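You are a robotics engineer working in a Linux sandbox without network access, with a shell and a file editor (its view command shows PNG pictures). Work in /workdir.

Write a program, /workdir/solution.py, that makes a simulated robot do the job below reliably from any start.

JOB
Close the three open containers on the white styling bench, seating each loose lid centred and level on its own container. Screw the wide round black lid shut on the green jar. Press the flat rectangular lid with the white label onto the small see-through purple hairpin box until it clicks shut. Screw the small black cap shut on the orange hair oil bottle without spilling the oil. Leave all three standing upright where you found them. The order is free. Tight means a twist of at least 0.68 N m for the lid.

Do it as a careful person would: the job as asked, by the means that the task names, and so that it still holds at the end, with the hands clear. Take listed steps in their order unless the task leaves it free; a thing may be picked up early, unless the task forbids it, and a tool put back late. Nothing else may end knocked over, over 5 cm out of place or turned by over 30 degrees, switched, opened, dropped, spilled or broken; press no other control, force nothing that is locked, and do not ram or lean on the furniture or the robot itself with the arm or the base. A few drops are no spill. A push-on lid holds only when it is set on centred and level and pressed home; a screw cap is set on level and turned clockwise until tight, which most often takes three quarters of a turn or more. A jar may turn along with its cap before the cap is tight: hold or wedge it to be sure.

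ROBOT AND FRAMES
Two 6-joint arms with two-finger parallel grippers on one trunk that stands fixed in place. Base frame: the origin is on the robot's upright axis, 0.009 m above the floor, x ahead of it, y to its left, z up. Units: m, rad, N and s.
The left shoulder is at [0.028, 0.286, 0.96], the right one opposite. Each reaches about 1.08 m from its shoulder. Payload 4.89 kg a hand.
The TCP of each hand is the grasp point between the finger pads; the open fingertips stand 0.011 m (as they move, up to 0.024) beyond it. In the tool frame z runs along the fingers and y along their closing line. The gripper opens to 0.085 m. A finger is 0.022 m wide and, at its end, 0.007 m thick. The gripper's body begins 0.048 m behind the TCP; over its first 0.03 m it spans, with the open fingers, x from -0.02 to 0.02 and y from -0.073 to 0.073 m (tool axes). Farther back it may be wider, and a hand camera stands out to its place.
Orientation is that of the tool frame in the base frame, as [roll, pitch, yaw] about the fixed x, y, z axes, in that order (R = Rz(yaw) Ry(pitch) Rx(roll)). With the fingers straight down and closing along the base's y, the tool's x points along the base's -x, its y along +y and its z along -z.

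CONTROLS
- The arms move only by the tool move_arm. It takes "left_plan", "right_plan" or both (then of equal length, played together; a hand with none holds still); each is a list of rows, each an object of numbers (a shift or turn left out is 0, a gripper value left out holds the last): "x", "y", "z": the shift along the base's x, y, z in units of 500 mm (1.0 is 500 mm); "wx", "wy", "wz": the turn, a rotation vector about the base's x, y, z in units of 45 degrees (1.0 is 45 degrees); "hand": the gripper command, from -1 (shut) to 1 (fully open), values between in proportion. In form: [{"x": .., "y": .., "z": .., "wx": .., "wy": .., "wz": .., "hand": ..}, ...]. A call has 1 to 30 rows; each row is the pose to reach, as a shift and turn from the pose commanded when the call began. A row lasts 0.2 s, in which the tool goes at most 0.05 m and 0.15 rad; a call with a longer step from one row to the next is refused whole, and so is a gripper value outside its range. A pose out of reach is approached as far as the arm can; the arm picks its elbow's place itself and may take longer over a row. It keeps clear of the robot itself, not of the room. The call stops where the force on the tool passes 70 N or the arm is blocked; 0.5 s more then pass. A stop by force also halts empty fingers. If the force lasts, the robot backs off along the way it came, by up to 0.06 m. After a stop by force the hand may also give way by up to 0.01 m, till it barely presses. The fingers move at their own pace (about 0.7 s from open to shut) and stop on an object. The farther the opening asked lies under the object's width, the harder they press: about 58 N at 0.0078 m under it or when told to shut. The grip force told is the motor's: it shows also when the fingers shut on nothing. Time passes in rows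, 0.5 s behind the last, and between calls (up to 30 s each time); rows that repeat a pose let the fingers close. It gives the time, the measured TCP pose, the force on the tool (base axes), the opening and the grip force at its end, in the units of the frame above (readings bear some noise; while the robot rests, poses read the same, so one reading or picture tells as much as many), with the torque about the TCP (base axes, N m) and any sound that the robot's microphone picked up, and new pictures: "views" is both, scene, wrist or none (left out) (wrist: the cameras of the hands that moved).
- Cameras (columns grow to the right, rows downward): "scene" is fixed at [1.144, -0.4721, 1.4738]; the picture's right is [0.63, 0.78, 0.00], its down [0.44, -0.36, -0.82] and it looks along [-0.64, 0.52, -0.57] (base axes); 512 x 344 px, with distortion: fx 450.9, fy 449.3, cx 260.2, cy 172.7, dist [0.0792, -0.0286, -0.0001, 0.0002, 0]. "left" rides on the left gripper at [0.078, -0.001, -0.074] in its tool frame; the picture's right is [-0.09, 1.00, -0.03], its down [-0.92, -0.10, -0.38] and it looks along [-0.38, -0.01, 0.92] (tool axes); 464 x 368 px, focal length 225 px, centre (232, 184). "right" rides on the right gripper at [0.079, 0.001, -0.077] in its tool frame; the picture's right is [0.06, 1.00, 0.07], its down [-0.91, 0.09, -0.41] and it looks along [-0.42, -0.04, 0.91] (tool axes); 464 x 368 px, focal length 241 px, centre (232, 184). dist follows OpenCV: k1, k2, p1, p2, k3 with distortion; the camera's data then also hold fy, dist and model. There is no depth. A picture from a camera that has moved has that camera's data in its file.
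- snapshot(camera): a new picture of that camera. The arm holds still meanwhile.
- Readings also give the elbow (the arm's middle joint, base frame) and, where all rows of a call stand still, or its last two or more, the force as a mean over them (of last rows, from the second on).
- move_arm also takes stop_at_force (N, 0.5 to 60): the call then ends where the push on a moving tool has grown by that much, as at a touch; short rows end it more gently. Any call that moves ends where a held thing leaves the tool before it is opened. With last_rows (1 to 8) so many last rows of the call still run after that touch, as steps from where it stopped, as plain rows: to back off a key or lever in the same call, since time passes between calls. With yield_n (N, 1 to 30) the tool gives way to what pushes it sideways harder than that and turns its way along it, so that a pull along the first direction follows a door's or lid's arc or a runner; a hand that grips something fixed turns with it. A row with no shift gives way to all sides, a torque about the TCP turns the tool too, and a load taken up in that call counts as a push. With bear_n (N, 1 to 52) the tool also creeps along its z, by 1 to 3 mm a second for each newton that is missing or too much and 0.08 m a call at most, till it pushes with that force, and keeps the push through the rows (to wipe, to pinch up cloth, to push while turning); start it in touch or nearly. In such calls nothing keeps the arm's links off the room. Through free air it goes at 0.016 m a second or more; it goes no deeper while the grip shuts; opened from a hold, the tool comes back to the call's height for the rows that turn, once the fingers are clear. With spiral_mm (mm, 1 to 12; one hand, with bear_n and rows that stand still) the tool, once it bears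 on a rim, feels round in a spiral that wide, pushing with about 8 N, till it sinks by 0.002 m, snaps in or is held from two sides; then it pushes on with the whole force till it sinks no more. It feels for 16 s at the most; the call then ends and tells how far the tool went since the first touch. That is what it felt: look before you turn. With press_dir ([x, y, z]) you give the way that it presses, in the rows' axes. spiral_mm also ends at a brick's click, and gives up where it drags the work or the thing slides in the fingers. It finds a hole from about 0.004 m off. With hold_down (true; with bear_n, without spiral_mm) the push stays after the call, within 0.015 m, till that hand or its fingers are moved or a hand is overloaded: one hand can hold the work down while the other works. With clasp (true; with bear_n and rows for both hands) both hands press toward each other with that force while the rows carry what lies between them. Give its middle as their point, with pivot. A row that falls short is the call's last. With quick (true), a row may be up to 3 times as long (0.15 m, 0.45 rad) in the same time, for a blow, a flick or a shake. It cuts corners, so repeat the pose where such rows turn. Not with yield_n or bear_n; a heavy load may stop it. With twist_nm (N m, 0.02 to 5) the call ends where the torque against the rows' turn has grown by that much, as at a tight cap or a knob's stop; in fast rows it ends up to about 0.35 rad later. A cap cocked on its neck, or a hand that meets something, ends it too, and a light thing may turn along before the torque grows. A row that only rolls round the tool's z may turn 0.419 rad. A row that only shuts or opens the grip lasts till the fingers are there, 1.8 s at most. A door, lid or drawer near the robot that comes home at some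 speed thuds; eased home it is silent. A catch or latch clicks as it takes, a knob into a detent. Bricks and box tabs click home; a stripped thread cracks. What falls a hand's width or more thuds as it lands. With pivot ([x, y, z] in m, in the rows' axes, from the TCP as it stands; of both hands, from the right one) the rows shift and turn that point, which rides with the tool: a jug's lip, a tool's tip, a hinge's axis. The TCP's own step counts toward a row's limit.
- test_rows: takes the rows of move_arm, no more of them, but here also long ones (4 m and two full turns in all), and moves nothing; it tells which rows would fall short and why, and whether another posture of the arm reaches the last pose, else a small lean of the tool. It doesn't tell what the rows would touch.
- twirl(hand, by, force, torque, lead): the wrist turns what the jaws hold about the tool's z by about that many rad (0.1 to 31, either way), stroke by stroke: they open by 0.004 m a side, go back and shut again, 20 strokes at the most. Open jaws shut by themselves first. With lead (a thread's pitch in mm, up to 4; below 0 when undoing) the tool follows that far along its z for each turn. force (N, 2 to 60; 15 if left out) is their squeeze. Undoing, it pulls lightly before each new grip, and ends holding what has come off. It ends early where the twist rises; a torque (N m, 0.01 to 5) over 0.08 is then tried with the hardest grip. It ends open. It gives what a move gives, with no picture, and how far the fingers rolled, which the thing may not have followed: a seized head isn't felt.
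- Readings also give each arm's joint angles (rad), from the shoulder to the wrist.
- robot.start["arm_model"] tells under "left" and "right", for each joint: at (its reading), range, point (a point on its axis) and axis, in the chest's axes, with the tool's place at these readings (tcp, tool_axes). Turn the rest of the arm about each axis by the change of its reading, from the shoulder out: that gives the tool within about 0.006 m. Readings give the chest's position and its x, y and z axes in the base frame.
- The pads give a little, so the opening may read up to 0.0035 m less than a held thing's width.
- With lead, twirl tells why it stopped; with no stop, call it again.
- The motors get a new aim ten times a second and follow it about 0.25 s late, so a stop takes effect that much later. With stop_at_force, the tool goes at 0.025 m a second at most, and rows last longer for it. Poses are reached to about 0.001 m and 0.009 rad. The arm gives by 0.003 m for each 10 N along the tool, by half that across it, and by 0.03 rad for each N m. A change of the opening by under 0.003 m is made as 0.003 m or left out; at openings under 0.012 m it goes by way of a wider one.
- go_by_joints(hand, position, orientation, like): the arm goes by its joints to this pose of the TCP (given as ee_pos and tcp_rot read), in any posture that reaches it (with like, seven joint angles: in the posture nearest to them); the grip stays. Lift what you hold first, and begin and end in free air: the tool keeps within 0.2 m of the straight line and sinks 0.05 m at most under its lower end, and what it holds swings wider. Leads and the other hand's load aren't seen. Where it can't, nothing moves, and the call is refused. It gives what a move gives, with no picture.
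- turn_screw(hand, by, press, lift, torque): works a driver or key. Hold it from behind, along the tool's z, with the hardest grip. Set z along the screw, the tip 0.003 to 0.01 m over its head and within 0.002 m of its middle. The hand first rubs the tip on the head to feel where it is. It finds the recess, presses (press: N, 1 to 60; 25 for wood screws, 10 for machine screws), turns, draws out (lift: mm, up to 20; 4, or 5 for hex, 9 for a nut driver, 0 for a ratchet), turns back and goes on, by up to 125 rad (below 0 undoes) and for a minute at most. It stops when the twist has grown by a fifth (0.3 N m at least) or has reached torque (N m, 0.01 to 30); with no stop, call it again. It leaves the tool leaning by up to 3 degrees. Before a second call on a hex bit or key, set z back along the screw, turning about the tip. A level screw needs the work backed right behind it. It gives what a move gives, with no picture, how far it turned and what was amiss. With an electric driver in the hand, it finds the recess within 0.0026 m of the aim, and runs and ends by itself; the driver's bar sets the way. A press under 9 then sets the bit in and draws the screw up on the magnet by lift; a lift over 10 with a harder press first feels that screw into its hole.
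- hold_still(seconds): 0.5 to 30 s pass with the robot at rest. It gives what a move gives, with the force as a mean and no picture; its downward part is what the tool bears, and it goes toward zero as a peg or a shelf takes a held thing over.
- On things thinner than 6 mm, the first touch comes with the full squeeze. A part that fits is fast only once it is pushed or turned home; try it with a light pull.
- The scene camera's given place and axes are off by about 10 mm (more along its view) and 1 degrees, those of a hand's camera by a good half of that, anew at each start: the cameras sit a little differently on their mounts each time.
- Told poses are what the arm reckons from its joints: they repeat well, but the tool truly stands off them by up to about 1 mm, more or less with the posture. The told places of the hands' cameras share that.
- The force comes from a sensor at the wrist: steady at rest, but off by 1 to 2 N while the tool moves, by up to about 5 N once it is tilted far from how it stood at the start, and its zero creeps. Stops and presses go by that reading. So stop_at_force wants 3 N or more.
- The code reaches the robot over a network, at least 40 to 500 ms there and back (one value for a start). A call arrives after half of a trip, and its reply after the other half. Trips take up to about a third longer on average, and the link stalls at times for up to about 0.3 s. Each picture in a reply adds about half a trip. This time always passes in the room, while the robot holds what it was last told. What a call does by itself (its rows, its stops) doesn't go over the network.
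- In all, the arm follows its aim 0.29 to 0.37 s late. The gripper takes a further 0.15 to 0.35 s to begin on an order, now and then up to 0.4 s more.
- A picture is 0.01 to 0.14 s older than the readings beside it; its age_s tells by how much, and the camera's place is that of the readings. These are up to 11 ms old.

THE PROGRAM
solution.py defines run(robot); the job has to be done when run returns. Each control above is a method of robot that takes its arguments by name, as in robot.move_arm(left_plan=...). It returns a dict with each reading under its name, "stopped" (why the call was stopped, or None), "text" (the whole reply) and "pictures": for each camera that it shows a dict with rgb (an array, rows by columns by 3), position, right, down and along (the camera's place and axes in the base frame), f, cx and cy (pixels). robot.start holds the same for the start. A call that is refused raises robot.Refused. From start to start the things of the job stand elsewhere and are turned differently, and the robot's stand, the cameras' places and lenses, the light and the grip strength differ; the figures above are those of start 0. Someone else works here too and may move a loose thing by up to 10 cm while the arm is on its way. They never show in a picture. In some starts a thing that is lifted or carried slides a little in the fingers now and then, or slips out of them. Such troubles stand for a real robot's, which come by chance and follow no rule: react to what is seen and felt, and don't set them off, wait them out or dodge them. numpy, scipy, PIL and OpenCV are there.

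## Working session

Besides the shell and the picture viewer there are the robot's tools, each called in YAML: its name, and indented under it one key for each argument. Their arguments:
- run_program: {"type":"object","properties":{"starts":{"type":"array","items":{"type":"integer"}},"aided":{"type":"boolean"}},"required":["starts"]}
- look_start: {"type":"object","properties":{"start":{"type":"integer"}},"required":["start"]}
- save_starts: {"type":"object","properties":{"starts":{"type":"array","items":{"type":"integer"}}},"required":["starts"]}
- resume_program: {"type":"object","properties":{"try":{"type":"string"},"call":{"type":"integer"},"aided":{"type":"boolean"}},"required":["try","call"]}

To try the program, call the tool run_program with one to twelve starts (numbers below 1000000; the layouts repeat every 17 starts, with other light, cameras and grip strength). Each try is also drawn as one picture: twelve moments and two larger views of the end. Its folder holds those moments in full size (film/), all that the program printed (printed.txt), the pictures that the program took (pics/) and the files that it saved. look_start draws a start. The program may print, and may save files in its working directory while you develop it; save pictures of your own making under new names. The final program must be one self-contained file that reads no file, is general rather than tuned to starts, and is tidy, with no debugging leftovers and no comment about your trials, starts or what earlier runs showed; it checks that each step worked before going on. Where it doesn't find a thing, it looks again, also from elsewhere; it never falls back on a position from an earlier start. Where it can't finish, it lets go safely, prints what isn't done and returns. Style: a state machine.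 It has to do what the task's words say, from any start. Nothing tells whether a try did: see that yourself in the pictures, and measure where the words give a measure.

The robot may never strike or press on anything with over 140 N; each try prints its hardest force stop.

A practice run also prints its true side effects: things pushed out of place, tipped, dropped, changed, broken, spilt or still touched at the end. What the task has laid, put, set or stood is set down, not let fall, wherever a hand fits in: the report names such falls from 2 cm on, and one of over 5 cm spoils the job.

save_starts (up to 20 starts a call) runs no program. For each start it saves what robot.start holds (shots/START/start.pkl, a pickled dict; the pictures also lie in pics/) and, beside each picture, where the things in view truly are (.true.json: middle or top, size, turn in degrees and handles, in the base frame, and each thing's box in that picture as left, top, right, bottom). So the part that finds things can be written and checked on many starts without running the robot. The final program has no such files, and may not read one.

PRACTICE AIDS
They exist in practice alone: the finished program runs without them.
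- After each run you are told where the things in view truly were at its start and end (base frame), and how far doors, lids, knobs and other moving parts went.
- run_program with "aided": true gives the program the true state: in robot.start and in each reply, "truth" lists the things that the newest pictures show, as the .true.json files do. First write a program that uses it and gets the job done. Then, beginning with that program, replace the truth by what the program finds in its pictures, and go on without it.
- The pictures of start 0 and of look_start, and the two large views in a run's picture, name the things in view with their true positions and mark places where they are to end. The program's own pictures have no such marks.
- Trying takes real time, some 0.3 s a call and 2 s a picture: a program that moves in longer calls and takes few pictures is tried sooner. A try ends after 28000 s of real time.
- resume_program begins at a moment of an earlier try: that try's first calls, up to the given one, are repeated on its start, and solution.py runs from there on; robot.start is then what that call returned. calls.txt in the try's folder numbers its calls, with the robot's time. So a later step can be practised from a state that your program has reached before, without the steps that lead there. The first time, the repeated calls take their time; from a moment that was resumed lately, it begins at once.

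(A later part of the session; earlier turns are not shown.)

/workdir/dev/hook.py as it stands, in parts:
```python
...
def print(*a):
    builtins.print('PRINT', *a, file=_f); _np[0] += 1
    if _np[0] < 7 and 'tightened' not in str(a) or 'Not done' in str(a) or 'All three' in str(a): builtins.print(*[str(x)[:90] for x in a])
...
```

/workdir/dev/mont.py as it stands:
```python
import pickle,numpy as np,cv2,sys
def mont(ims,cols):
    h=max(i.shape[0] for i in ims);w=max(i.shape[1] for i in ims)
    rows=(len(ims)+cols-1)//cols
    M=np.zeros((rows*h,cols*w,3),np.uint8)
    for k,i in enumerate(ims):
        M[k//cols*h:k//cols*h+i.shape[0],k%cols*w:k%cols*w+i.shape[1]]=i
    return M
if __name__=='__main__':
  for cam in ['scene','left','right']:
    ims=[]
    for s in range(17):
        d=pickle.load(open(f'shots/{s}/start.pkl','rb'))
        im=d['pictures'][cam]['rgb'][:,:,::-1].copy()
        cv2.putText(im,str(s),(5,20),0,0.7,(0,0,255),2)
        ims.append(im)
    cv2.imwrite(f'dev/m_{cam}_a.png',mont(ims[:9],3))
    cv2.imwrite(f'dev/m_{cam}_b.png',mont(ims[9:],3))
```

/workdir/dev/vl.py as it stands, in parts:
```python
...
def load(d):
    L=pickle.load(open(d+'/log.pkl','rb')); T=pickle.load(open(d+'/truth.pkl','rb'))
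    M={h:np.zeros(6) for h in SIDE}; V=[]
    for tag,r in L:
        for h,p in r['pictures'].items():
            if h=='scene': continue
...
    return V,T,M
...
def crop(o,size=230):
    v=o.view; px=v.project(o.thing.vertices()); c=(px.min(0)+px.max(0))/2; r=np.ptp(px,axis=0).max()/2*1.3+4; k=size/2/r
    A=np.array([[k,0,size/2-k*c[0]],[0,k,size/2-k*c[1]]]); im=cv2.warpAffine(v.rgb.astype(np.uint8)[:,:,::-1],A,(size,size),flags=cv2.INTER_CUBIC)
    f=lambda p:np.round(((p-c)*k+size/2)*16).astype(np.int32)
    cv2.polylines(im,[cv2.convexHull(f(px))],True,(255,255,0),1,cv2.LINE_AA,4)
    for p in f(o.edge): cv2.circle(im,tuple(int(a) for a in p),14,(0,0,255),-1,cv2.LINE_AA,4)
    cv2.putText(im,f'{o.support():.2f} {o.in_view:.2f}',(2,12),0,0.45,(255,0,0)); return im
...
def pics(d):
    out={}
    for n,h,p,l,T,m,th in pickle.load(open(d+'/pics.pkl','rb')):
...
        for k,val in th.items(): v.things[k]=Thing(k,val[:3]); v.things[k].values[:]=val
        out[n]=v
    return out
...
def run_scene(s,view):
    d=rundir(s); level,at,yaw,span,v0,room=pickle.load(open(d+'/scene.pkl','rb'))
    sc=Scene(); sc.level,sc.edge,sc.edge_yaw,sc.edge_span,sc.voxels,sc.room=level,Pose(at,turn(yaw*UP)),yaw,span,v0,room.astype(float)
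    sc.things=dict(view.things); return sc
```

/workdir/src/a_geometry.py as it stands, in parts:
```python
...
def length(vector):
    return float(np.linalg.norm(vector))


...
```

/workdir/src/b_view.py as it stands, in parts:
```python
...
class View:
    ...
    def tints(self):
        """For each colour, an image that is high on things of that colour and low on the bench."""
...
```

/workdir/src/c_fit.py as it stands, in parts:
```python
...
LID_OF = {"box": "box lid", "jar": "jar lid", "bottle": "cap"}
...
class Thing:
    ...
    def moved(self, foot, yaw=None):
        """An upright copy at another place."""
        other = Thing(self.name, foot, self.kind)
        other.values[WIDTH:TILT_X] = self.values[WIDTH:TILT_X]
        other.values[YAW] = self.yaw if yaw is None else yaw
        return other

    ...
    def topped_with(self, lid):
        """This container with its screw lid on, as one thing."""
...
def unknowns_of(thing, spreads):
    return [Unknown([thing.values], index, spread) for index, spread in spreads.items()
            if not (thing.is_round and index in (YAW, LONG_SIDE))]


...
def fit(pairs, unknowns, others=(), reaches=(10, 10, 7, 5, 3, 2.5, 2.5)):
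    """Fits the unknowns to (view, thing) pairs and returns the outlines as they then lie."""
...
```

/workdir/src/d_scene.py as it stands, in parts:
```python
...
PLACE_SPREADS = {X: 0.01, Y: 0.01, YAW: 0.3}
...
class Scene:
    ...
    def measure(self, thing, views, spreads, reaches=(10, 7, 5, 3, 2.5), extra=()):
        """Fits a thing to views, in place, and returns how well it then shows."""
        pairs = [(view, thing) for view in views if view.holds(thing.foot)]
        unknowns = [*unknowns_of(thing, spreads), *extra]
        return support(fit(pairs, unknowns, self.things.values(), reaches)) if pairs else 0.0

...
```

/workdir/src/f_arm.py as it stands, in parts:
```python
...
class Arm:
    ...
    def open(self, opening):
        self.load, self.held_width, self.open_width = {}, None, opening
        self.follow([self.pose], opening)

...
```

```bash
cd /workdir && sed -n 300,600p src/g_job.py; cat dev/mk.sh dev/hook.py dev/sum.sh dev/h5.py
```

```text
        if self.name is None:
            return self.stand_clear
        if self.astray & {self.name, self.lid.name}:
            return self.search
        if away:
            return self.take_home
        if self.lid.tilt or self.scene.is_raised(self.lid) and self.name not in ("box", *self.turned):
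            return self.shift_lid
        return self.fetch_box_lid if self.name == "box" else self.bring_to_edge

    def stand_clear(self):
        for arm in self.arms.values():
            self.park(arm)
        return None

    # ---- the box

    def fetch_box_lid(self):
        """Takes the box lid."""
        transfer = self.planner.lid_transfer(self.lid, self.container)
        arm = self.arms[transfer[0].side] if transfer else self.nearest_arm(self.container)
        self.locate("box", arm)
        self.locate("box lid", arm)
        transfer = self.planner.lid_transfer(self.lid, self.container)
        if transfer is None:
            return self.after_setback("the box lid cannot be taken from where it lies to the box", self.shift_lid)
        taking, self.laying = transfer
        self.worker = self.arms[taking.side]
        self.take(["box lid"], taking)
        return self.lay_box_lid

    def lay_box_lid(self):
        """Lays the lid centred and level on the box."""
        arm, box = self.worker, self.container
        self.link.sounds.clear()
        self.travel(arm, self.laying.on(self.lid.moved(box.top, box.yaw)).raised(LID_HOVER))
        box = self.confirm("box", self.check_load(arm))
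        lid = self.carried(arm, arm.pose)[0]
        pose = lid.moved(box.top, lid.yaw + wrap(box.yaw - lid.yaw, np.pi)).frame().holding(arm.load["box lid"])
        if not arm.land(pose.raised(0.002), 0.012):
            raise Setback("the box lid did not come to lie on the box")
        note("lay depth", (arm.pose.at - pose.at) * 1e3)
        self.let_go(arm)
        return self.press_box_lid

    def press_box_lid(self):
        """Presses on the lid's middle, harder and harder, until it clicks."""
        arm, box = self.worker, self.container
        self.astray.add("box lid")
        lid = self.confirm("box lid", arm.look())
        note("lid on box", (lid.foot - box.top) * 1e3, np.degrees(wrap(lid.yaw - box.yaw, np.pi)))
        if length((lid.foot - box.top)[:2]) > 0.003 or abs(wrap(lid.yaw - box.yaw, np.pi)) > 0.07:
            raise Setback("the box lid does not lie centred on the box")
        arm.open(0.0)
        pose = Pose(box.top + 2 * lid.height * UP, arm.pose.axes).backed(fingertip(0.0))
        if not arm.land(pose, 0.008) or arm.pose.at[2] - pose.at[2] > 0.005 + 0.011 * length(pose.swing):
            raise Setback("the box lid does not lie level on the box")
        note("press depth", (arm.pose.at - pose.at) * 1e3)
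        for force in PRESS_FORCES:
            arm.bear(force, press_dir=[0, 0, -1])
            if any("snap" in sound or "click" in sound for sound in self.link.sounds):
                self.closed.add("box")
                break
        arm.go(pose.raised(HOVER))
        if "box" not in self.closed:
            raise Setback("the box lid did not click")
        self.astray.discard("box lid")
        return self.choose

    # ---- the jar and the bottle

    def bring_to_edge(self):
        """Sets the container where one hand can hold it from the front while the other one works."""
        container = self.locate_container(self.nearest_arm(self.container))
        stations = self.planner.stations(container, self.lid)
        if not stations:
            return self.after_setback(f"the {self.lid.name} lies awkwardly", self.shift_lid)
        here = [station for station in stations if length(station.foot - container.foot) < 1e-6]
        station = min(here, key=lambda station: station.cost) if here else self.carry(self.stack, stations)
        self.worker = self.arms[station.turner]
        return self.hold_container

    def hold_container(self):
        """Grips the container's body with a level hand."""
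        arm, known = self.arms[OTHER[self.worker.side]], self.container
        container = self.locate_container(arm)
        if length(container.foot - known.foot) > 0.015:
            raise Setback(f"the {self.name} has been moved")
        self.homes.setdefault(self.name, container.foot)
        pose, width = self.planner.holding_pose(container), min(container.width, FULL_OPENING) - 0.002
        self.travel(arm, pose.backed(0.1))
        self.holder = arm
        arm.settle(pose.backed(container.radius + 0.02))
        barely_fits = container.width > FULL_OPENING - 0.005
        for short in (0.016, 0.0) if barely_fits else (0.0,):  # a first grip with the fingertips centres it
            if arm.holds:
                arm.open(FULL_OPENING)
            if arm.feel(pose.backed(short), 0.003):
                raise Setback(f"the hand met something on its way round the {self.name}")
            arm.grip(width, 0.005 if short else 0.011)
        return self.fetch_lid

    def fetch_lid(self):
        """Takes the screw lid."""
        self.locate_container(self.worker)
        note("held at", self.holder.pose.to_local(self.container.foot) * 1e3)
        if self.holder.pose.to_local(self.container.foot)[2] > 0.03 or not self.holder.holds:
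            raise Setback(f"the {self.name} is not held")
        if self.name not in self.turned:
            self.locate(self.lid.name, self.worker)
        grasps = self.planner.grasps(self.lid, [self.worker.side], but=self.stack[:-1])
        if not grasps:
            raise Setback(f"the {self.lid.name} cannot be gripped while the {self.name} is held there")
        self.take([self.lid.name], grasps[0])
        return self.screw_lid if self.name in self.turned else self.seat_lid

    def seat_lid(self):
        """Sets the lid centred and level on the neck."""
        arm, name = self.worker, self.lid.name
        on_rim = self.lid.moved(self.container.top).frame()
        self.travel(arm, on_rim.holding(arm.load[name]).raised(LID_HOVER))
        self.check_load(arm)
        pose = on_rim.holding(arm.load[name])
        if not arm.land(pose, self.lid.height + 0.008):
            raise Setback(f"the {name} did not meet the {self.name}")
        note("seat depth", (arm.pose.at - pose.at) * 1e3)
        if pose.at[2] - arm.pose.at[2] < 0.35 * self.lid.height:
            arm.bear(10, spiral_mm=5)
            note("spiral depth", (arm.pose.at - pose.at) * 1e3)
        if pose.at[2] - arm.pose.at[2] < 0.35 * self.lid.height:
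            return self.after_setback(f"the {name} did not sink onto the {self.name}", self.take_lid_away)
        return self.screw_lid

    def screw_lid(self):
        """Turns the lid down until it is snug."""
        self.things[self.lid.name] = shut_lid(self.lid, self.container)
        angle, stopped = self.worker.twirl(MOST_TURN, SNUG)
        self.turned[self.name] = self.turned.get(self.name, 0.0) + angle
        if not self.holder.holds or stopped and "twist" not in stopped:
            raise Setback(f"the {self.name} got away while its lid was turned")
        if not stopped or self.turned[self.name] < LEAST_TURN:
            return self.after_setback(f"the {self.lid.name} did not run down its thread", self.unscrew_lid)
        return self.tighten_lid

    def tighten_lid(self):
        """Twists the lid tight, measuring the torque."""
        self.worker.grip(self.lid.width)
        twist = self.worker.twist(TWISTS[self.name])
        self.holder.open(FULL_OPENING)
        self.let_go(self.worker)
        if twist < LEAST_TWISTS[self.name]:
            raise Setback(f"the {self.lid.name} slipped at a twist of {twist:.2f} N m")
        print(f"The {self.lid.name} is tightened with {twist:.2f} N m.")
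        self.closed.add(self.name)
        return self.release_container

    def release_container(self):
        """Opens the holding hand, gets the other one out of its way, and draws it back."""
        if self.holder:
            self.holder.open(FULL_OPENING)
            self.park(self.worker)
            arm, self.holder = self.holder, None
            arm.go(arm.pose.backed(0.1), 0.008)
        return self.choose

    def take_home(self):
        """Sets the container back where it was found."""
        home = self.homes[self.name]
        if length(self.locate_container(self.nearest_arm(self.container.moved(home))).foot - home) < 0.012:
            del self.homes[self.name]
        else:
            self.carry(self.stack, [Station(home, 0.0)])
        return self.choose

    # ---- when something has gone wrong

    def recover(self):
        """Frees both hands."""
        for arm in self.arms.values():
            if arm.load and arm.holds:
                try:
                    self.put_aside(arm, arm.pose.axes)
                except Setback:
                    if not arm.holds:
                        raise
                    self.set_down(arm)
            elif arm.load:
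                self.astray.add(list(arm.load)[-1])
                self.let_go(arm, self.scene.level)
            elif arm is not self.holder and arm.pose.at[2] < self.scene.level + SAFE_HEIGHT - HOVER:
                self.let_go(arm)
        return self.release_container

    def search(self):
        """Looks for a thing that fell or has gone: near its last place, then all over the bench."""
        name = self.lid.name if self.lid.name in self.astray else self.name
        self.astray.remove(name)
        known = self.things[name]
        find = self.scene.find if name in self.stack else self.scene.find_fallen
        views = self.look_at(known, self.nearest_arm(known))
        views += self.look_at(known, self.nearest_arm(known), views)
        thing = find(known, views, around(known.foot, 0.2))
        if thing is None:
            self.stand_clear()
            thing = find(known, self.look_round(TOUR, self.scene.level + TOUR_HEIGHT), WORK_AREA)
        if thing is None:
            self.setbacks[self.name] += PATIENCE - 2
            raise Setback(f"the {name} is nowhere to be seen")
        note("found", name, thing.middle * 1e3, np.degrees(thing.yaw), np.degrees(thing.tilt))
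        self.things[name] = thing
        if thing is self.lid and thing.is_round:
            self.tumbled.add(name)
            if thing.tilt < 0.25 and length((thing.foot - self.container.foot)[:2]) < 0.004:
                self.turned.setdefault(self.name, 0.0)
                self.things[name] = thing.laid_flat(thing.foot[2])
        return self.choose

    def take_lid_away(self):
        """Puts down a screw lid that does not go on. If it has fallen or failed before, it must be upside down."""
        name = self.lid.name
        self.put_aside(self.worker, self.worker.pose.axes)
        if name in self.tumbled:
            self.things[name] = self.lid.tipped([np.pi, 0, 0])
        self.tumbled.add(name)
        return self.release_container

    def shift_lid(self):
        """Lays a lid that lies tilted, upside down, on something or out of reach flat on a free spot."""
        lid = self.lid
        side, pose, laying = self.planner.righting(lid)
        arm = self.arms[side]
        self.astray.add(lid.name)
        arm.open(opening_for(lid, pose.yaw))
        self.travel(arm, pose.backed(HOVER), but=[lid.name])
        arm.settle(pose.backed(HOVER))
        if arm.feel(pose) and length(arm.pose.at - pose.at) > 0.004:
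            raise Setback(f"the fingers met something on their way round the {lid.name}")
        arm.grip(handle_width(lid, pose.yaw), SQUEEZES[lid.name])
        arm.load[lid.name] = arm.pose.relative(lid.frame())
        if arm.feel(within_reach(side, arm.pose.raised(0.02)), force=8):
            arm.open(arm.open_width)
            raise Setback(f"the {lid.name} is stuck")
        self.put_aside(arm, laying)
        return self.search

    def unscrew_lid(self):
        """Takes off a lid that has not found its thread."""
        arm, lid = self.worker, self.lid
        arm.twirl(-MOST_TURN, 2 * TWISTS[self.name])
        arm.grip(lid.width)
        arm.load[lid.name] = grasp_pose(lid, arm.pose.yaw).relative(lid.frame())
        if arm.feel(arm.pose.raised(LID_HOVER), force=10):
            arm.open(arm.open_width)
            raise Setback(f"the {lid.name} does not come off")
        del self.turned[self.name]
        return self.recover

    def give_up(self):
        """Lowers whatever is still held, lets go of it and takes the hands clear."""
        for arm in self.arms.values():
            with suppress(Setback):
                if arm.load and arm.holds:
                    self.set_down(arm)
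                elif arm is not self.holder:
                    self.let_go(arm)
        with suppress(Setback):
            self.release_container()
        return None


def run(robot):
    Job(robot).run()
#!/bin/bash
cd /workdir; cat src/*.py dev/hook.py "$@" > solution.py; python3 -m pyflakes solution.py 2>/dev/null | head; python3 -c "import ast;ast.parse(open('solution.py').read())"


# ---------------- development hook
import builtins, pickle, time, traceback
DEV_ONLY = LID_OF
def DEV_INIT(p): pass
_f = open('out.txt', 'w', buffering=1)
def _s(a):
    if isinstance(a, (np.ndarray, list, tuple)) and len(a) and not isinstance(a[0], str): return '(' + ' '.join(f'{x:.1f}' for x in a) + ')'
    return f'{a:.2f}' if isinstance(a, (float, np.floating)) else str(a)
def note(*a): builtins.print(' ', *map(_s, a), file=_f)
_np = [0]
def print(*a):
    builtins.print('PRINT', *a, file=_f); _np[0] += 1
    if _np[0] < 7 and 'tightened' not in str(a) or 'Not done' in str(a) or 'All three' in str(a): builtins.print(*[str(x)[:90] for x in a])
_N = {'hair clay jar': 'jar', 'hair oil bottle': 'bottle', 'hairpin box': 'box', 'hairpin box lid': 'box lid'}
class _Proxy:
    def __init__(s, r): s.r = r; s.start = r.start; s.Refused = r.Refused; s.n = 0; s.T = {}; s.last = dict(r.start); s.pics = []; s.job = None
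    def __getattr__(s, name):
        def f(**k):
            s.n += 1
            rep = getattr(s.r, name)(**k); s.last.update(rep); l = s.last
            h = k.get('hand') or k.get('camera') or ('left' if 'left_plan' in k else 'right')
            if name == 'snapshot':
                tr = rep.get('truth') or []; tr = tr if isinstance(tr, list) else tr.get('things', []); ch = []
                for t in tr:
                    n = _N.get(t['name']) or (t['name'] == 'lid' and ('jar lid' if max(t['size']) > .05 else 'cap')) or (t['name'] == 'brush pot' and 'pot')
                    if n:
                        d = f"{n}[{t['centre'][0]*1e3:.0f} {t['centre'][1]*1e3:.0f} {t['foot_top_z'][0]*1e3:.0f}-{t['foot_top_z'][1]*1e3:.0f} y{t['yaw']:.0f} t{t['tilt']:.0f}]"
                        if s.T.get(n, (0,))[0] != d: ch.append(d)
                        s.T[n] = (d, t)
                builtins.print(f'#{s.n} look {h[0]}', *(['TRUE'] + ch if ch else []), file=_f)
                s.pics.append((s.n, h, rep['pictures'][h], {a: b for a, b in l.items() if a.startswith(h)}, {n: t[1] for n, t in s.T.items()}, s.job.scene.mounts[h].copy(), {n: t.values.copy() for n, t in s.job.things.items()}))
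            else:
                ex = [x[:110] for x in rep['text'].split('\n') if x and not x.startswith(('left_', 'right_', 'chest', 'clock', 'pictures', 'left joints', 'right joints'))]
                P = Pose(np.array(l[h + '_ee_pos']), Rotation.from_euler('xyz', l[h + '_tcp_rot']).as_matrix())
                o = ' '.join(f'{a}={b}' for a, b in k.items() if 'plan' not in a and a != 'hand')
                builtins.print(f"#{s.n} {name[:5]} {h[0]} n{len(k.get(h + '_plan', []))} {o} t={l['clock']:.0f} p{_s(P.at*1e3)} yaw{np.degrees(P.yaw):.0f} l{np.degrees(length(P.swing)):.1f} F{_s(l[h+'_ft_force'])} Tz{l[h+'_ft_torque'][2]:.2f} w{l[h+'_gripper_width']*1e3:.1f} g{l[h+'_grip_force']:.0f}", *ex, file=_f)
            return rep
        return f
def run(robot):
    p = _Proxy(robot); p.job = Job(p)
    for n in LID_OF:
        if n not in DEV_ONLY: p.job.setbacks[n] = SETBACKS_TO_CLOSE
    DEV_INIT(p)
    try: p.job.run()
    except Exception: builtins.print('CRASH', traceback.format_exc(), file=_f); raise
    finally:
        sc = p.job.scene
        pickle.dump(p.pics, open('pics.pkl', 'wb'))
        if sc.room is not None: pickle.dump((sc.level, sc.edge.at, sc.edge_yaw, sc.edge_span, sc.voxels[:1, :1, :1], sc.room.astype(np.float16)), open('scene.pkl', 'wb'))
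_measure, _find, _marks = Scene.measure, Scene.find, []
def _m(self, *a, **k): _marks.append(_measure(self, *a, **k)); return _marks[-1]
def _fi(self, model, views, *a):
    _marks.clear(); r = _find(self, model, views, *a)
    note('find', model.name.replace(' ', '_'), len(views), bool(r), *[float(m) for m in _marks]); return r
Scene.measure, Scene.find = _m, _fi
#!/bin/bash
# sum.sh RUN : one line per start
for d in /workdir/runs/$1_start*; do echo -n "$(basename $d) "; awk '/ find /{m=0;for(i=5;i<=NF;i++)if($i>m)m=$i; if(m<0.66)printf "%s/%s:%s ",$2,$3,m} /confirm/{k=($3=="lid")?4:3; if($k<0.5)printf "conf-%s%s:%s ",$2,(k==4?"lid":""),$k} /rolled/{match($0,/rolled: [-0-9.]+/);printf "r%.1f ",substr($0,RSTART+8,RLENGTH-8)} /tightened/{printf "T%s ",$(NF-2)} /spiral depth/{printf "SPIRAL "} /bear_n=.*press_dir/{b++} /neighbour/{gsub(/[()]/,""); if($(NF-2)^2+$(NF-1)^2>25)printf "NB-%s ",$2} /Setback/{s++} END{print "press",b,"setbacks",s+0}' $d/out.txt; done
from vl import *
for d in sorted(glob.glob('/workdir/runs/02[06]_start*')):
    L=open(d+'/out.txt').read().split('\n'); P=pics(d); c={}
    for i,l in enumerate(L):
        if 'STATE take_home' in l:
            name=l.split()[-1]; c[name]=c.get(name,0)+1
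            if c[name]>2: continue
            j=next(k for k in range(i+1,len(L)) if 'STATE' in L[k]); ns=[int(x.split()[0][1:]) for x in L[i:j] if ' look ' in x]
            out=[]
            for g in [ns[:2]]+([[ns[-3]],[ns[-2]]] if any('gripped' in x for x in L[i:j]) else []):
                V=[P[n] for n in g]; sc=run_scene(d.split('/')[-1],V[0]); lid=sc.things.pop(LID_OF[name]); T=V[-1].T[name]
                t=sc.things[name].topped_with(lid); mk=sc.measure(t,V,PLACE_SPREADS)
                out.append(f"{mk:.2f} e{length(t.foot[:2]-T['centre'][:2])*1e3:.1f}")
                if len(g)==2:
                    lp=likely_places(t,V,around(t.foot,.16),5); out.append('rank%s'%[k for k,q in enumerate(lp) if length(q.foot-t.foot)<.01])
            print(d[14:].replace('_start',':'),name,*out,end=' | ')
    print()
```

```bash
cd /workdir && cat dev/vl.py dev/show.py; ls runs | tail -30; grep -n "STATE\| look \|find" runs/026_start104/out.txt | sed -n 1,140p | cut -c1-150 | grep -A12 "take_home bottle" | head -60
```

```text
import pickle,sys,glob,time
sys.path.insert(0,'/workdir/dev')
from mont import mont
for f in sorted(glob.glob('/workdir/src/[a-e]_*.py')): exec(compile(open(f).read(),f,'exec'))
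NAMES={'jar':'hair clay jar','bottle':'hair oil bottle','box':'hairpin box','box lid':'hairpin box lid','jar lid':'jarlid','cap':'cap'}
def load(d):
    L=pickle.load(open(d+'/log.pkl','rb')); T=pickle.load(open(d+'/truth.pkl','rb'))
    M={h:np.zeros(6) for h in SIDE}; V=[]
    for tag,r in L:
        for h,p in r['pictures'].items():
            if h=='scene': continue
            v=View(p,[(Pose(np.array(r[h+'_ee_pos']),Rotation.from_euler('xyz',r[h+'_tcp_rot']).as_matrix()),r[h+'_gripper_width'])],M[h]); v.tag=tag; v.side=h; V.append(v)
    return V,T,M
def tthing(n,t):
    th=Thing(n,[*t['centre'][:2],t['foot_top_z'][0]],np.radians(t['yaw']) if 'box' in n else 0); return th
def err(th,t):
    e=f"{th.name}: d=({(th.foot[0]-t['centre'][0])*1e3:.1f},{(th.foot[1]-t['centre'][1])*1e3:.1f},{(th.foot[2]-t['foot_top_z'][0])*1e3:.1f}) w{(th.width-t['size'][1])*1e3:+.1f} top{(th.top[2]-t['foot_top_z'][1])*1e3:+.1f}"
    if not th.is_round: e+=f" yaw{np.degrees(wrap(th.yaw-np.radians(t['yaw']),np.pi)):+.1f} L{(th.width*th.values[LONG_SIDE]-t['size'][0])*1e3:+.1f}"
    return e
def crop(o,size=230):
    v=o.view; px=v.project(o.thing.vertices()); c=(px.min(0)+px.max(0))/2; r=np.ptp(px,axis=0).max()/2*1.3+4; k=size/2/r
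    A=np.array([[k,0,size/2-k*c[0]],[0,k,size/2-k*c[1]]]); im=cv2.warpAffine(v.rgb.astype(np.uint8)[:,:,::-1],A,(size,size),flags=cv2.INTER_CUBIC)
    f=lambda p:np.round(((p-c)*k+size/2)*16).astype(np.int32)
    cv2.polylines(im,[cv2.convexHull(f(px))],True,(255,255,0),1,cv2.LINE_AA,4)
    for p in f(o.edge): cv2.circle(im,tuple(int(a) for a in p),14,(0,0,255),-1,cv2.LINE_AA,4)
    cv2.putText(im,f'{o.support():.2f} {o.in_view:.2f}',(2,12),0,0.45,(255,0,0)); return im
RUNS={int(d.split('start')[1])%17:d for d in glob.glob('/workdir/runs/01[12]_start*')}
def true_things(T):
    th={}
    for n in NAMES:
        t=T[NAMES[n]]; a=tthing(n,t); a.values[WIDTH]=t['size'][1]; a.values[HEIGHT]=t['size'][2]
        if 'box' in n: a.values[LONG_SIDE]=t['size'][0]/t['size'][1]
        th[n]=a
    return th
def calibrated(s):
    V,T,M=load(RUNS[s]); th=true_things(T); R=[t for t in th.values() if t.is_round]
    U=[Unknown([M[h]],i,[.006,.006,.012,.012,.012,.012][i]) for h in M for i in range(6)]
    for t in R: U+=unknowns_of(t,{X:.0004,Y:.0004,WIDTH:.002})
    fit([(v,t) for v in V for t in R],U,R,(12,12,10,8,6,4,3,2.5,2.5))
    return V,T,M,true_things(T)
DBG=[]
RUNS2={int(d.split('start')[1])%17:d for d in glob.glob('/workdir/runs/013_start*')}
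def scene_of(s):
    sc=Scene(); sc.things,sc.level,sc.edge,sc.edge_span,sc.voxels,sc.room,T=pickle.load(open(f'/tmp/scene{s}.pkl','rb')); sc.edge_yaw=np.arctan2(sc.edge.axes[1,0],sc.edge.axes[0,0]); return sc
def pics(d):
    out={}
    for n,h,p,l,T,m,th in pickle.load(open(d+'/pics.pkl','rb')):
        v=View(p,[(Pose(np.array(l[h+'_ee_pos']),Rotation.from_euler('xyz',l[h+'_tcp_rot']).as_matrix()),min(l[h+'_gripper_width'],.085))],m); v.tool=v.hands[0][0]; v.T=T; v.side=h; v.things={}
        for k,val in th.items(): v.things[k]=Thing(k,val[:3]); v.things[k].values[:]=val
        out[n]=v
    return out
def rundir(s): return sorted(glob.glob(f'/workdir/runs/*_start{s}'))[-1] if '_' not in str(s) else f'/workdir/runs/{s}'
def run_scene(s,view):
    d=rundir(s); level,at,yaw,span,v0,room=pickle.load(open(d+'/scene.pkl','rb'))
    sc=Scene(); sc.level,sc.edge,sc.edge_yaw,sc.edge_span,sc.voxels,sc.room=level,Pose(at,turn(yaw*UP)),yaw,span,v0,room.astype(float)
    sc.things=dict(view.things); return sc
from vl import *
ims=[]
for a in sys.argv[1:]:
    s,ns=a.split(':'); P=pics(rundir(s))
    for n in ns.split(','):
        v=P[int(n)]; im=np.ascontiguousarray(v.rgb.astype(np.uint8)[:,:,::-1])
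        for t in v.things.values():
            if v.holds(t.foot): cv2.polylines(im,[cv2.convexHull(np.round(v.project(t.vertices())*16).astype(np.int32))],True,(255,255,0),1,cv2.LINE_AA,4)
        cv2.putText(im,f'{s} #{n}',(3,15),0,0.5,(0,0,255)); ims.append(im)
cv2.imwrite('/workdir/dev/a.png',mont(ims,min(3,len(ims))))
018_start9
019_start14
019_start16
019_start4
019_start9
020_start13
020_start15
020_start4
020_start9
021_start26
021_start3
022_start20
022_start22
022_start24
023_start20
023_start22
024_start20
024_start22
024_start24
025_start20
025_start22
026_start102
026_start103
026_start104
026_start106
026_start107
026_start108
026_start109
026_start110
026_start112
350:  STATE take_home bottle
355:#256 look l TRUE bottle[752 206 821-952 y103 t0] cap[752 206 935-955 y3 t0]
357:#258 look l
358:  find cap 2 True 0.68 0.69 0.25 0.09 0.14 0.15
359:  find jar 2 True 0.92 0.13
361:  find jar_lid 2 True 0.74 0.35 0.00 0.01 0.24
365:#261 look l
370:#265 look l
373:#267 look l TRUE bottle[809 224 833-964 y103 t0] cap[809 224 947-967 y3 t0]
378:  STATE choose bottle
379:  STATE take_home bottle
```

```bash
cd /workdir/dev && cat > h6.py <<'EOF'
from vl import *
# collect closed-container views
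S=[]
for d in sorted(glob.glob('/workdir/runs/02[016]_start*')+glob.glob('/workdir/runs/019_start*')):
    L=open(d+'/out.txt').read().split('\n')
    try: P=pics(d)
    except Exception as e: print(d,e); continue
    c={}
    for i,l in enumerate(L):
        if 'STATE take_home' in l:
            name=l.split()[-1]; c[name]=c.get(name,0)+1
            if c[name]>2: continue
            j=next((k for k in range(i+1,len(L)) if 'STATE' in L[k]),len(L)); ns=[int(x.split()[0][1:]) for x in L[i:j] if ' look ' in x]
            S.append((d,name,ns[:2],[ns[-3],ns[-2],ns[-1]] if any('gripped' in x for x in L[i:j]) else []))
pickle.dump(S,open('/tmp/closed.pkl','wb'))
ims=[]
for d,name,ns,ex in S:
    if name=='bottle' and '026' in d:
        P=pics(d); V=[P[n] for n in ns]; sc=run_scene(d.split('/')[-1],V[0]); lid=sc.things.pop(LID_OF[name])
        t=sc.things[name].topped_with(lid)
        outs=fit([(v,t) for v in V],unknowns_of(t,PLACE_SPREADS),sc.things.values(),(10,7,5,3,2.5))
        ims+=[crop(o,200) for o in outs]
cv2.imwrite('a.png',mont(ims[:24],6))
EOF
python3 h6.py
```

```text
(no output)
```

View /workdir/dev/a.png

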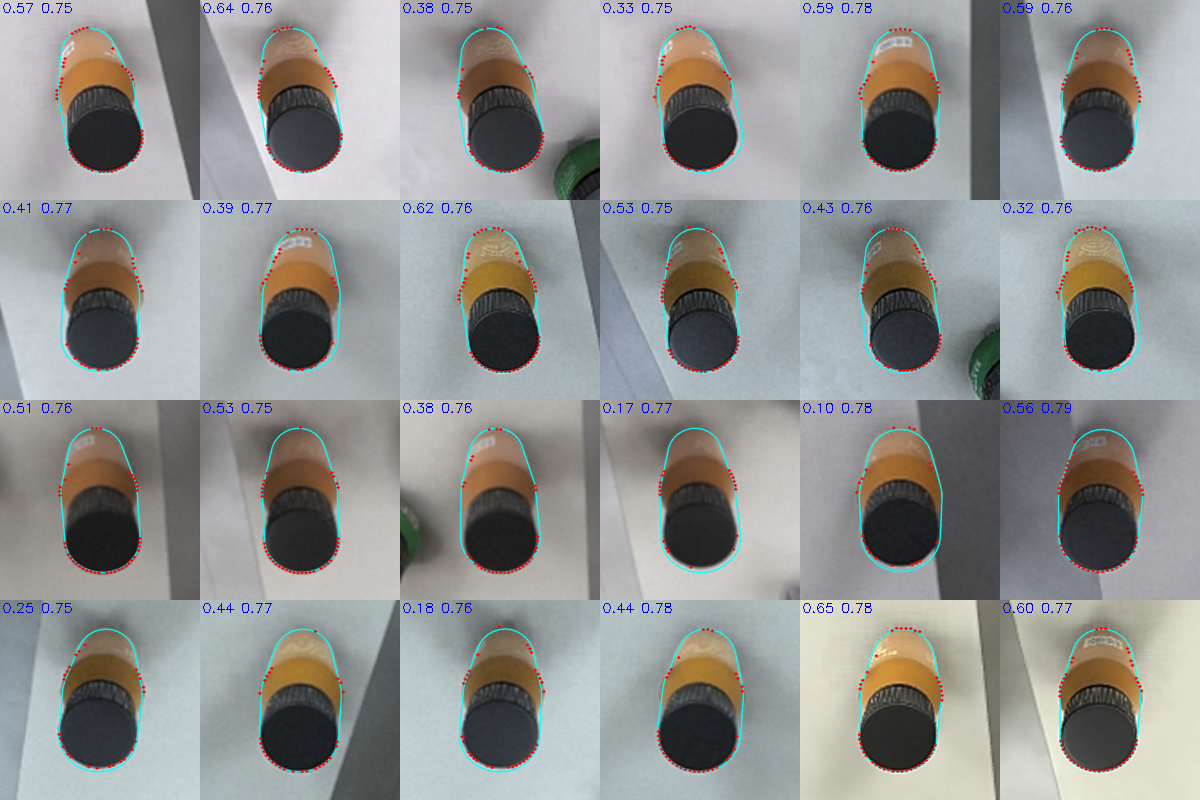

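```bash
cd /workdir/dev && cat > h7.py <<'EOF'
from vl import *
S=pickle.load(open('/tmp/closed.pkl','rb')); first={}; ims=[]; last=None
for d,name,ns,ex in S:
    if d!=last: P=pics(d); last=d; print(); print(d[14:].replace('_start',':'),end=' ')
    V=[P[n] for n in ns]; sc=run_scene(d.split('/')[-1],V[0]); lid=sc.things.pop(LID_OF[name])
    model=first.setdefault((d,name),sc.things[name].topped_with(lid))
    out=[]
    for g in [ns]+[[e] for e in ex[:2]]:
        V=[P[n] for n in g]
        for v in V:
            if not hasattr(v,'done'): v.tints['black']=v.tints['black']+np.maximum(v.tints['orange'],0); v.done=1
        t=model.moved(V[0].things[name].foot)
        mk=sc.measure(t,V,PLACE_SPREADS); T=V[-1].T[name]
        out.append(f"{mk:.2f}e{length(t.foot[:2]-T['centre'][:2])*1e3:.1f}")
        if mk<0.62: ims+=[crop(o,200) for o in fit([(v,t) for v in V],[],sc.things.values(),())]
    print(name[0],*out,f"h{(t.top[2]-V[-1].T[LID_OF[name]]['foot_top_z'][1])*1e3:.1f}",end=' | ')
if ims: cv2.imwrite('a.png',mont(ims[:24],6))
EOF
python3 h7.py
```

```text
019:14 j 0.87e1.1 0.74e0.7 0.71e0.5 h-1.7 | j 0.74e0.7 h-1.7 | 
019:16 j 0.75e0.4 0.72e0.5 0.71e0.7 h-1.6 | j 0.77e0.3 h-1.6 | 
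019:4 j 0.81e1.4 0.70e0.6 0.61e0.6 h-0.6 | j 0.74e1.2 h-0.6 | 
019:9 Traceback (most recent call last):
  File "/workdir/dev/h7.py", line 5, in <module>
    V=[P[n] for n in ns]; sc=run_scene(d.split('/')[-1],V[0]); lid=sc.things.pop(LID_OF[name])
                                                        ~^^^
IndexError: list index out of range
```

View /workdir/dev/a.png

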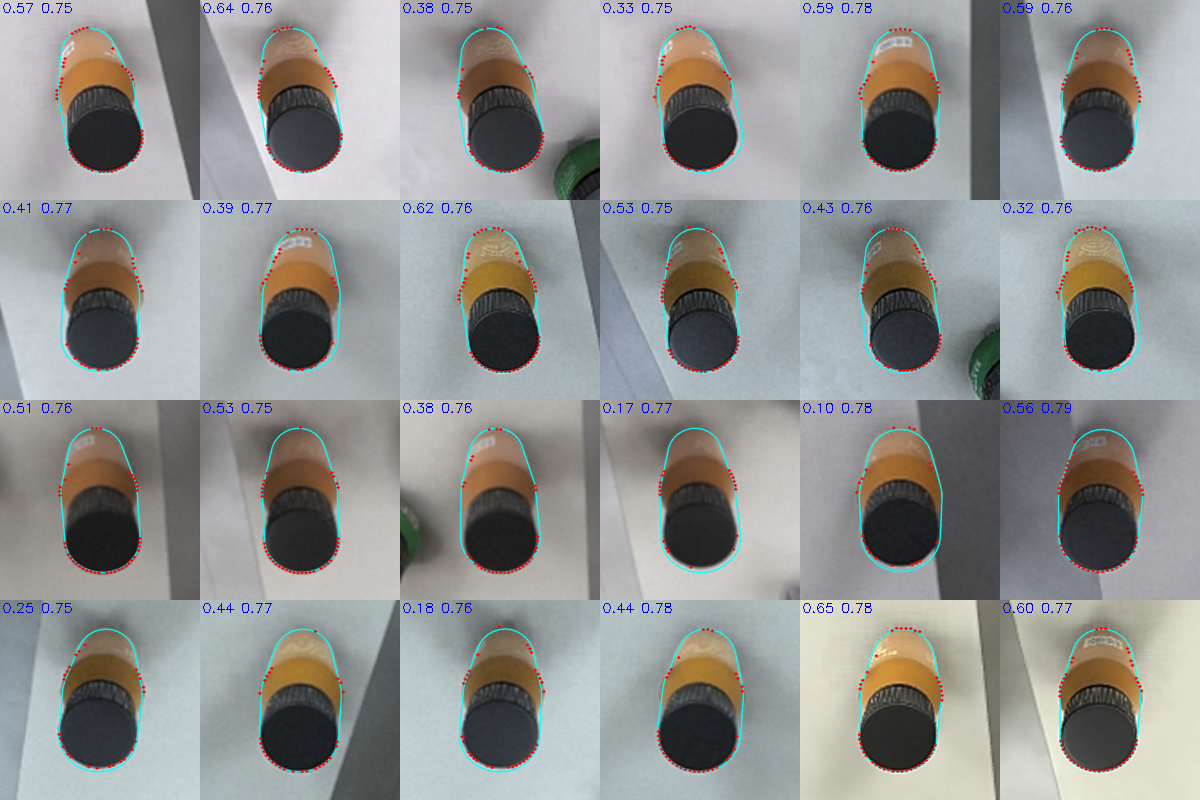

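```bash
cd /workdir/dev && sed -i 's/^for d,name,ns,ex in S:/for d,name,ns,ex in [s for s in S if len(s[2])==2]:/' h7.py && python3 h7.py
```

```text
019:14 j 0.87e1.1 0.74e0.7 0.71e0.5 h-1.7 | j 0.74e0.7 h-1.7 | 
019:16 j 0.75e0.4 0.72e0.5 0.71e0.7 h-1.6 | j 0.77e0.3 h-1.6 | 
019:4 j 0.81e1.4 0.70e0.6 0.61e0.6 h-0.6 | j 0.74e1.2 h-0.6 | 
019:9 j 0.87e0.7 0.74e0.3 0.76e0.8 h-1.3 | 
020:13 j 0.89e0.3 0.77e0.3 0.75e0.1 h-0.7 | j 0.82e0.6 h-0.7 | b 0.87e0.5 0.64e0.5 0.84e0.2 h-0.9 | b 0.76e0.7 h-0.9 | 
020:15 j 0.78e0.7 0.67e0.4 0.68e0.3 h-0.8 | j 0.73e0.9 h-0.8 | b 0.79e0.7 0.79e0.8 0.74e0.9 h-0.0 | b 0.80e0.7 h-0.0 | 
020:4 j 0.79e0.8 0.70e0.5 0.63e0.4 h-0.6 | j 0.81e0.6 h-0.6 | b 0.79e0.4 0.70e0.8 0.79e0.2 h-0.7 | b 0.74e0.4 h-0.7 | 
020:9 j 0.93e0.4 0.78e0.6 0.76e0.4 h-1.4 | j 0.87e0.3 h-1.4 | b 0.82e0.5 0.82e0.3 0.87e0.5 h-0.3 | b 0.79e0.2 h-0.3 | 
021:26 j 0.75e0.8 0.57e0.6 0.65e1.1 h-1.7 | j 0.79e1.3 h-1.7 | b 0.80e0.8 0.83e0.6 0.87e0.5 h-0.9 | b 0.83e0.8 h-0.9 | 
021:3 j 0.86e0.2 0.80e0.6 0.87e0.5 h-1.1 | j 0.83e0.8 h-1.1 | b 0.84e0.8 0.86e0.5 0.77e0.9 h-1.4 | b 0.75e0.4 h-1.4 | 
026:102 j 0.84e0.7 0.77e0.2 0.76e0.3 h-1.3 | j 0.80e0.8 h-1.3 | b 0.80e0.4 0.89e0.7 0.77e0.8 h-1.2 | b 0.82e0.7 h-1.2 | 
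026:103 j 0.81e0.7 0.89e0.5 0.81e0.7 h-1.6 | j 0.79e0.7 h-1.6 | b 0.80e0.4 0.87e0.8 0.88e0.3 h-0.8 | b 0.77e0.2 h-0.8 | 
026:104 j 0.80e0.8 0.87e1.3 0.85e1.3 h-1.0 | j 0.79e0.7 h-1.0 | b 0.78e0.2 0.80e0.3 0.67e0.1 h0.3 | b 0.81e0.2 h0.3 | 
026:106 j 0.71e1.3 0.71e0.8 0.67e0.1 h-1.3 | j 0.64e1.2 h-1.3 | b 0.79e1.0 0.62e0.8 0.80e0.9 h-1.9 | b 0.74e1.0 h-1.9 | 
026:109 j 0.80e0.5 0.94e0.9 0.88e0.9 h-0.9 | j 0.85e0.8 h-0.9 | b 0.66e1.7 h-0.6 | 
026:110 j 0.79e0.6 0.76e1.0 0.61e0.9 h-0.9 | j 0.83e0.8 h-0.9 | b 0.58e1.2 0.75e1.6 0.75e2.5 h-0.5 | b 0.79e1.1 h-0.5 | 
026:112 j 0.88e0.8 0.80e1.2 0.80e0.5 h-0.6 | j 0.89e0.9 h-0.6 | b 0.79e0.1 0.84e0.4 0.77e1.1 h-0.9 | b 0.81e0.1 h-0.9 | 
```

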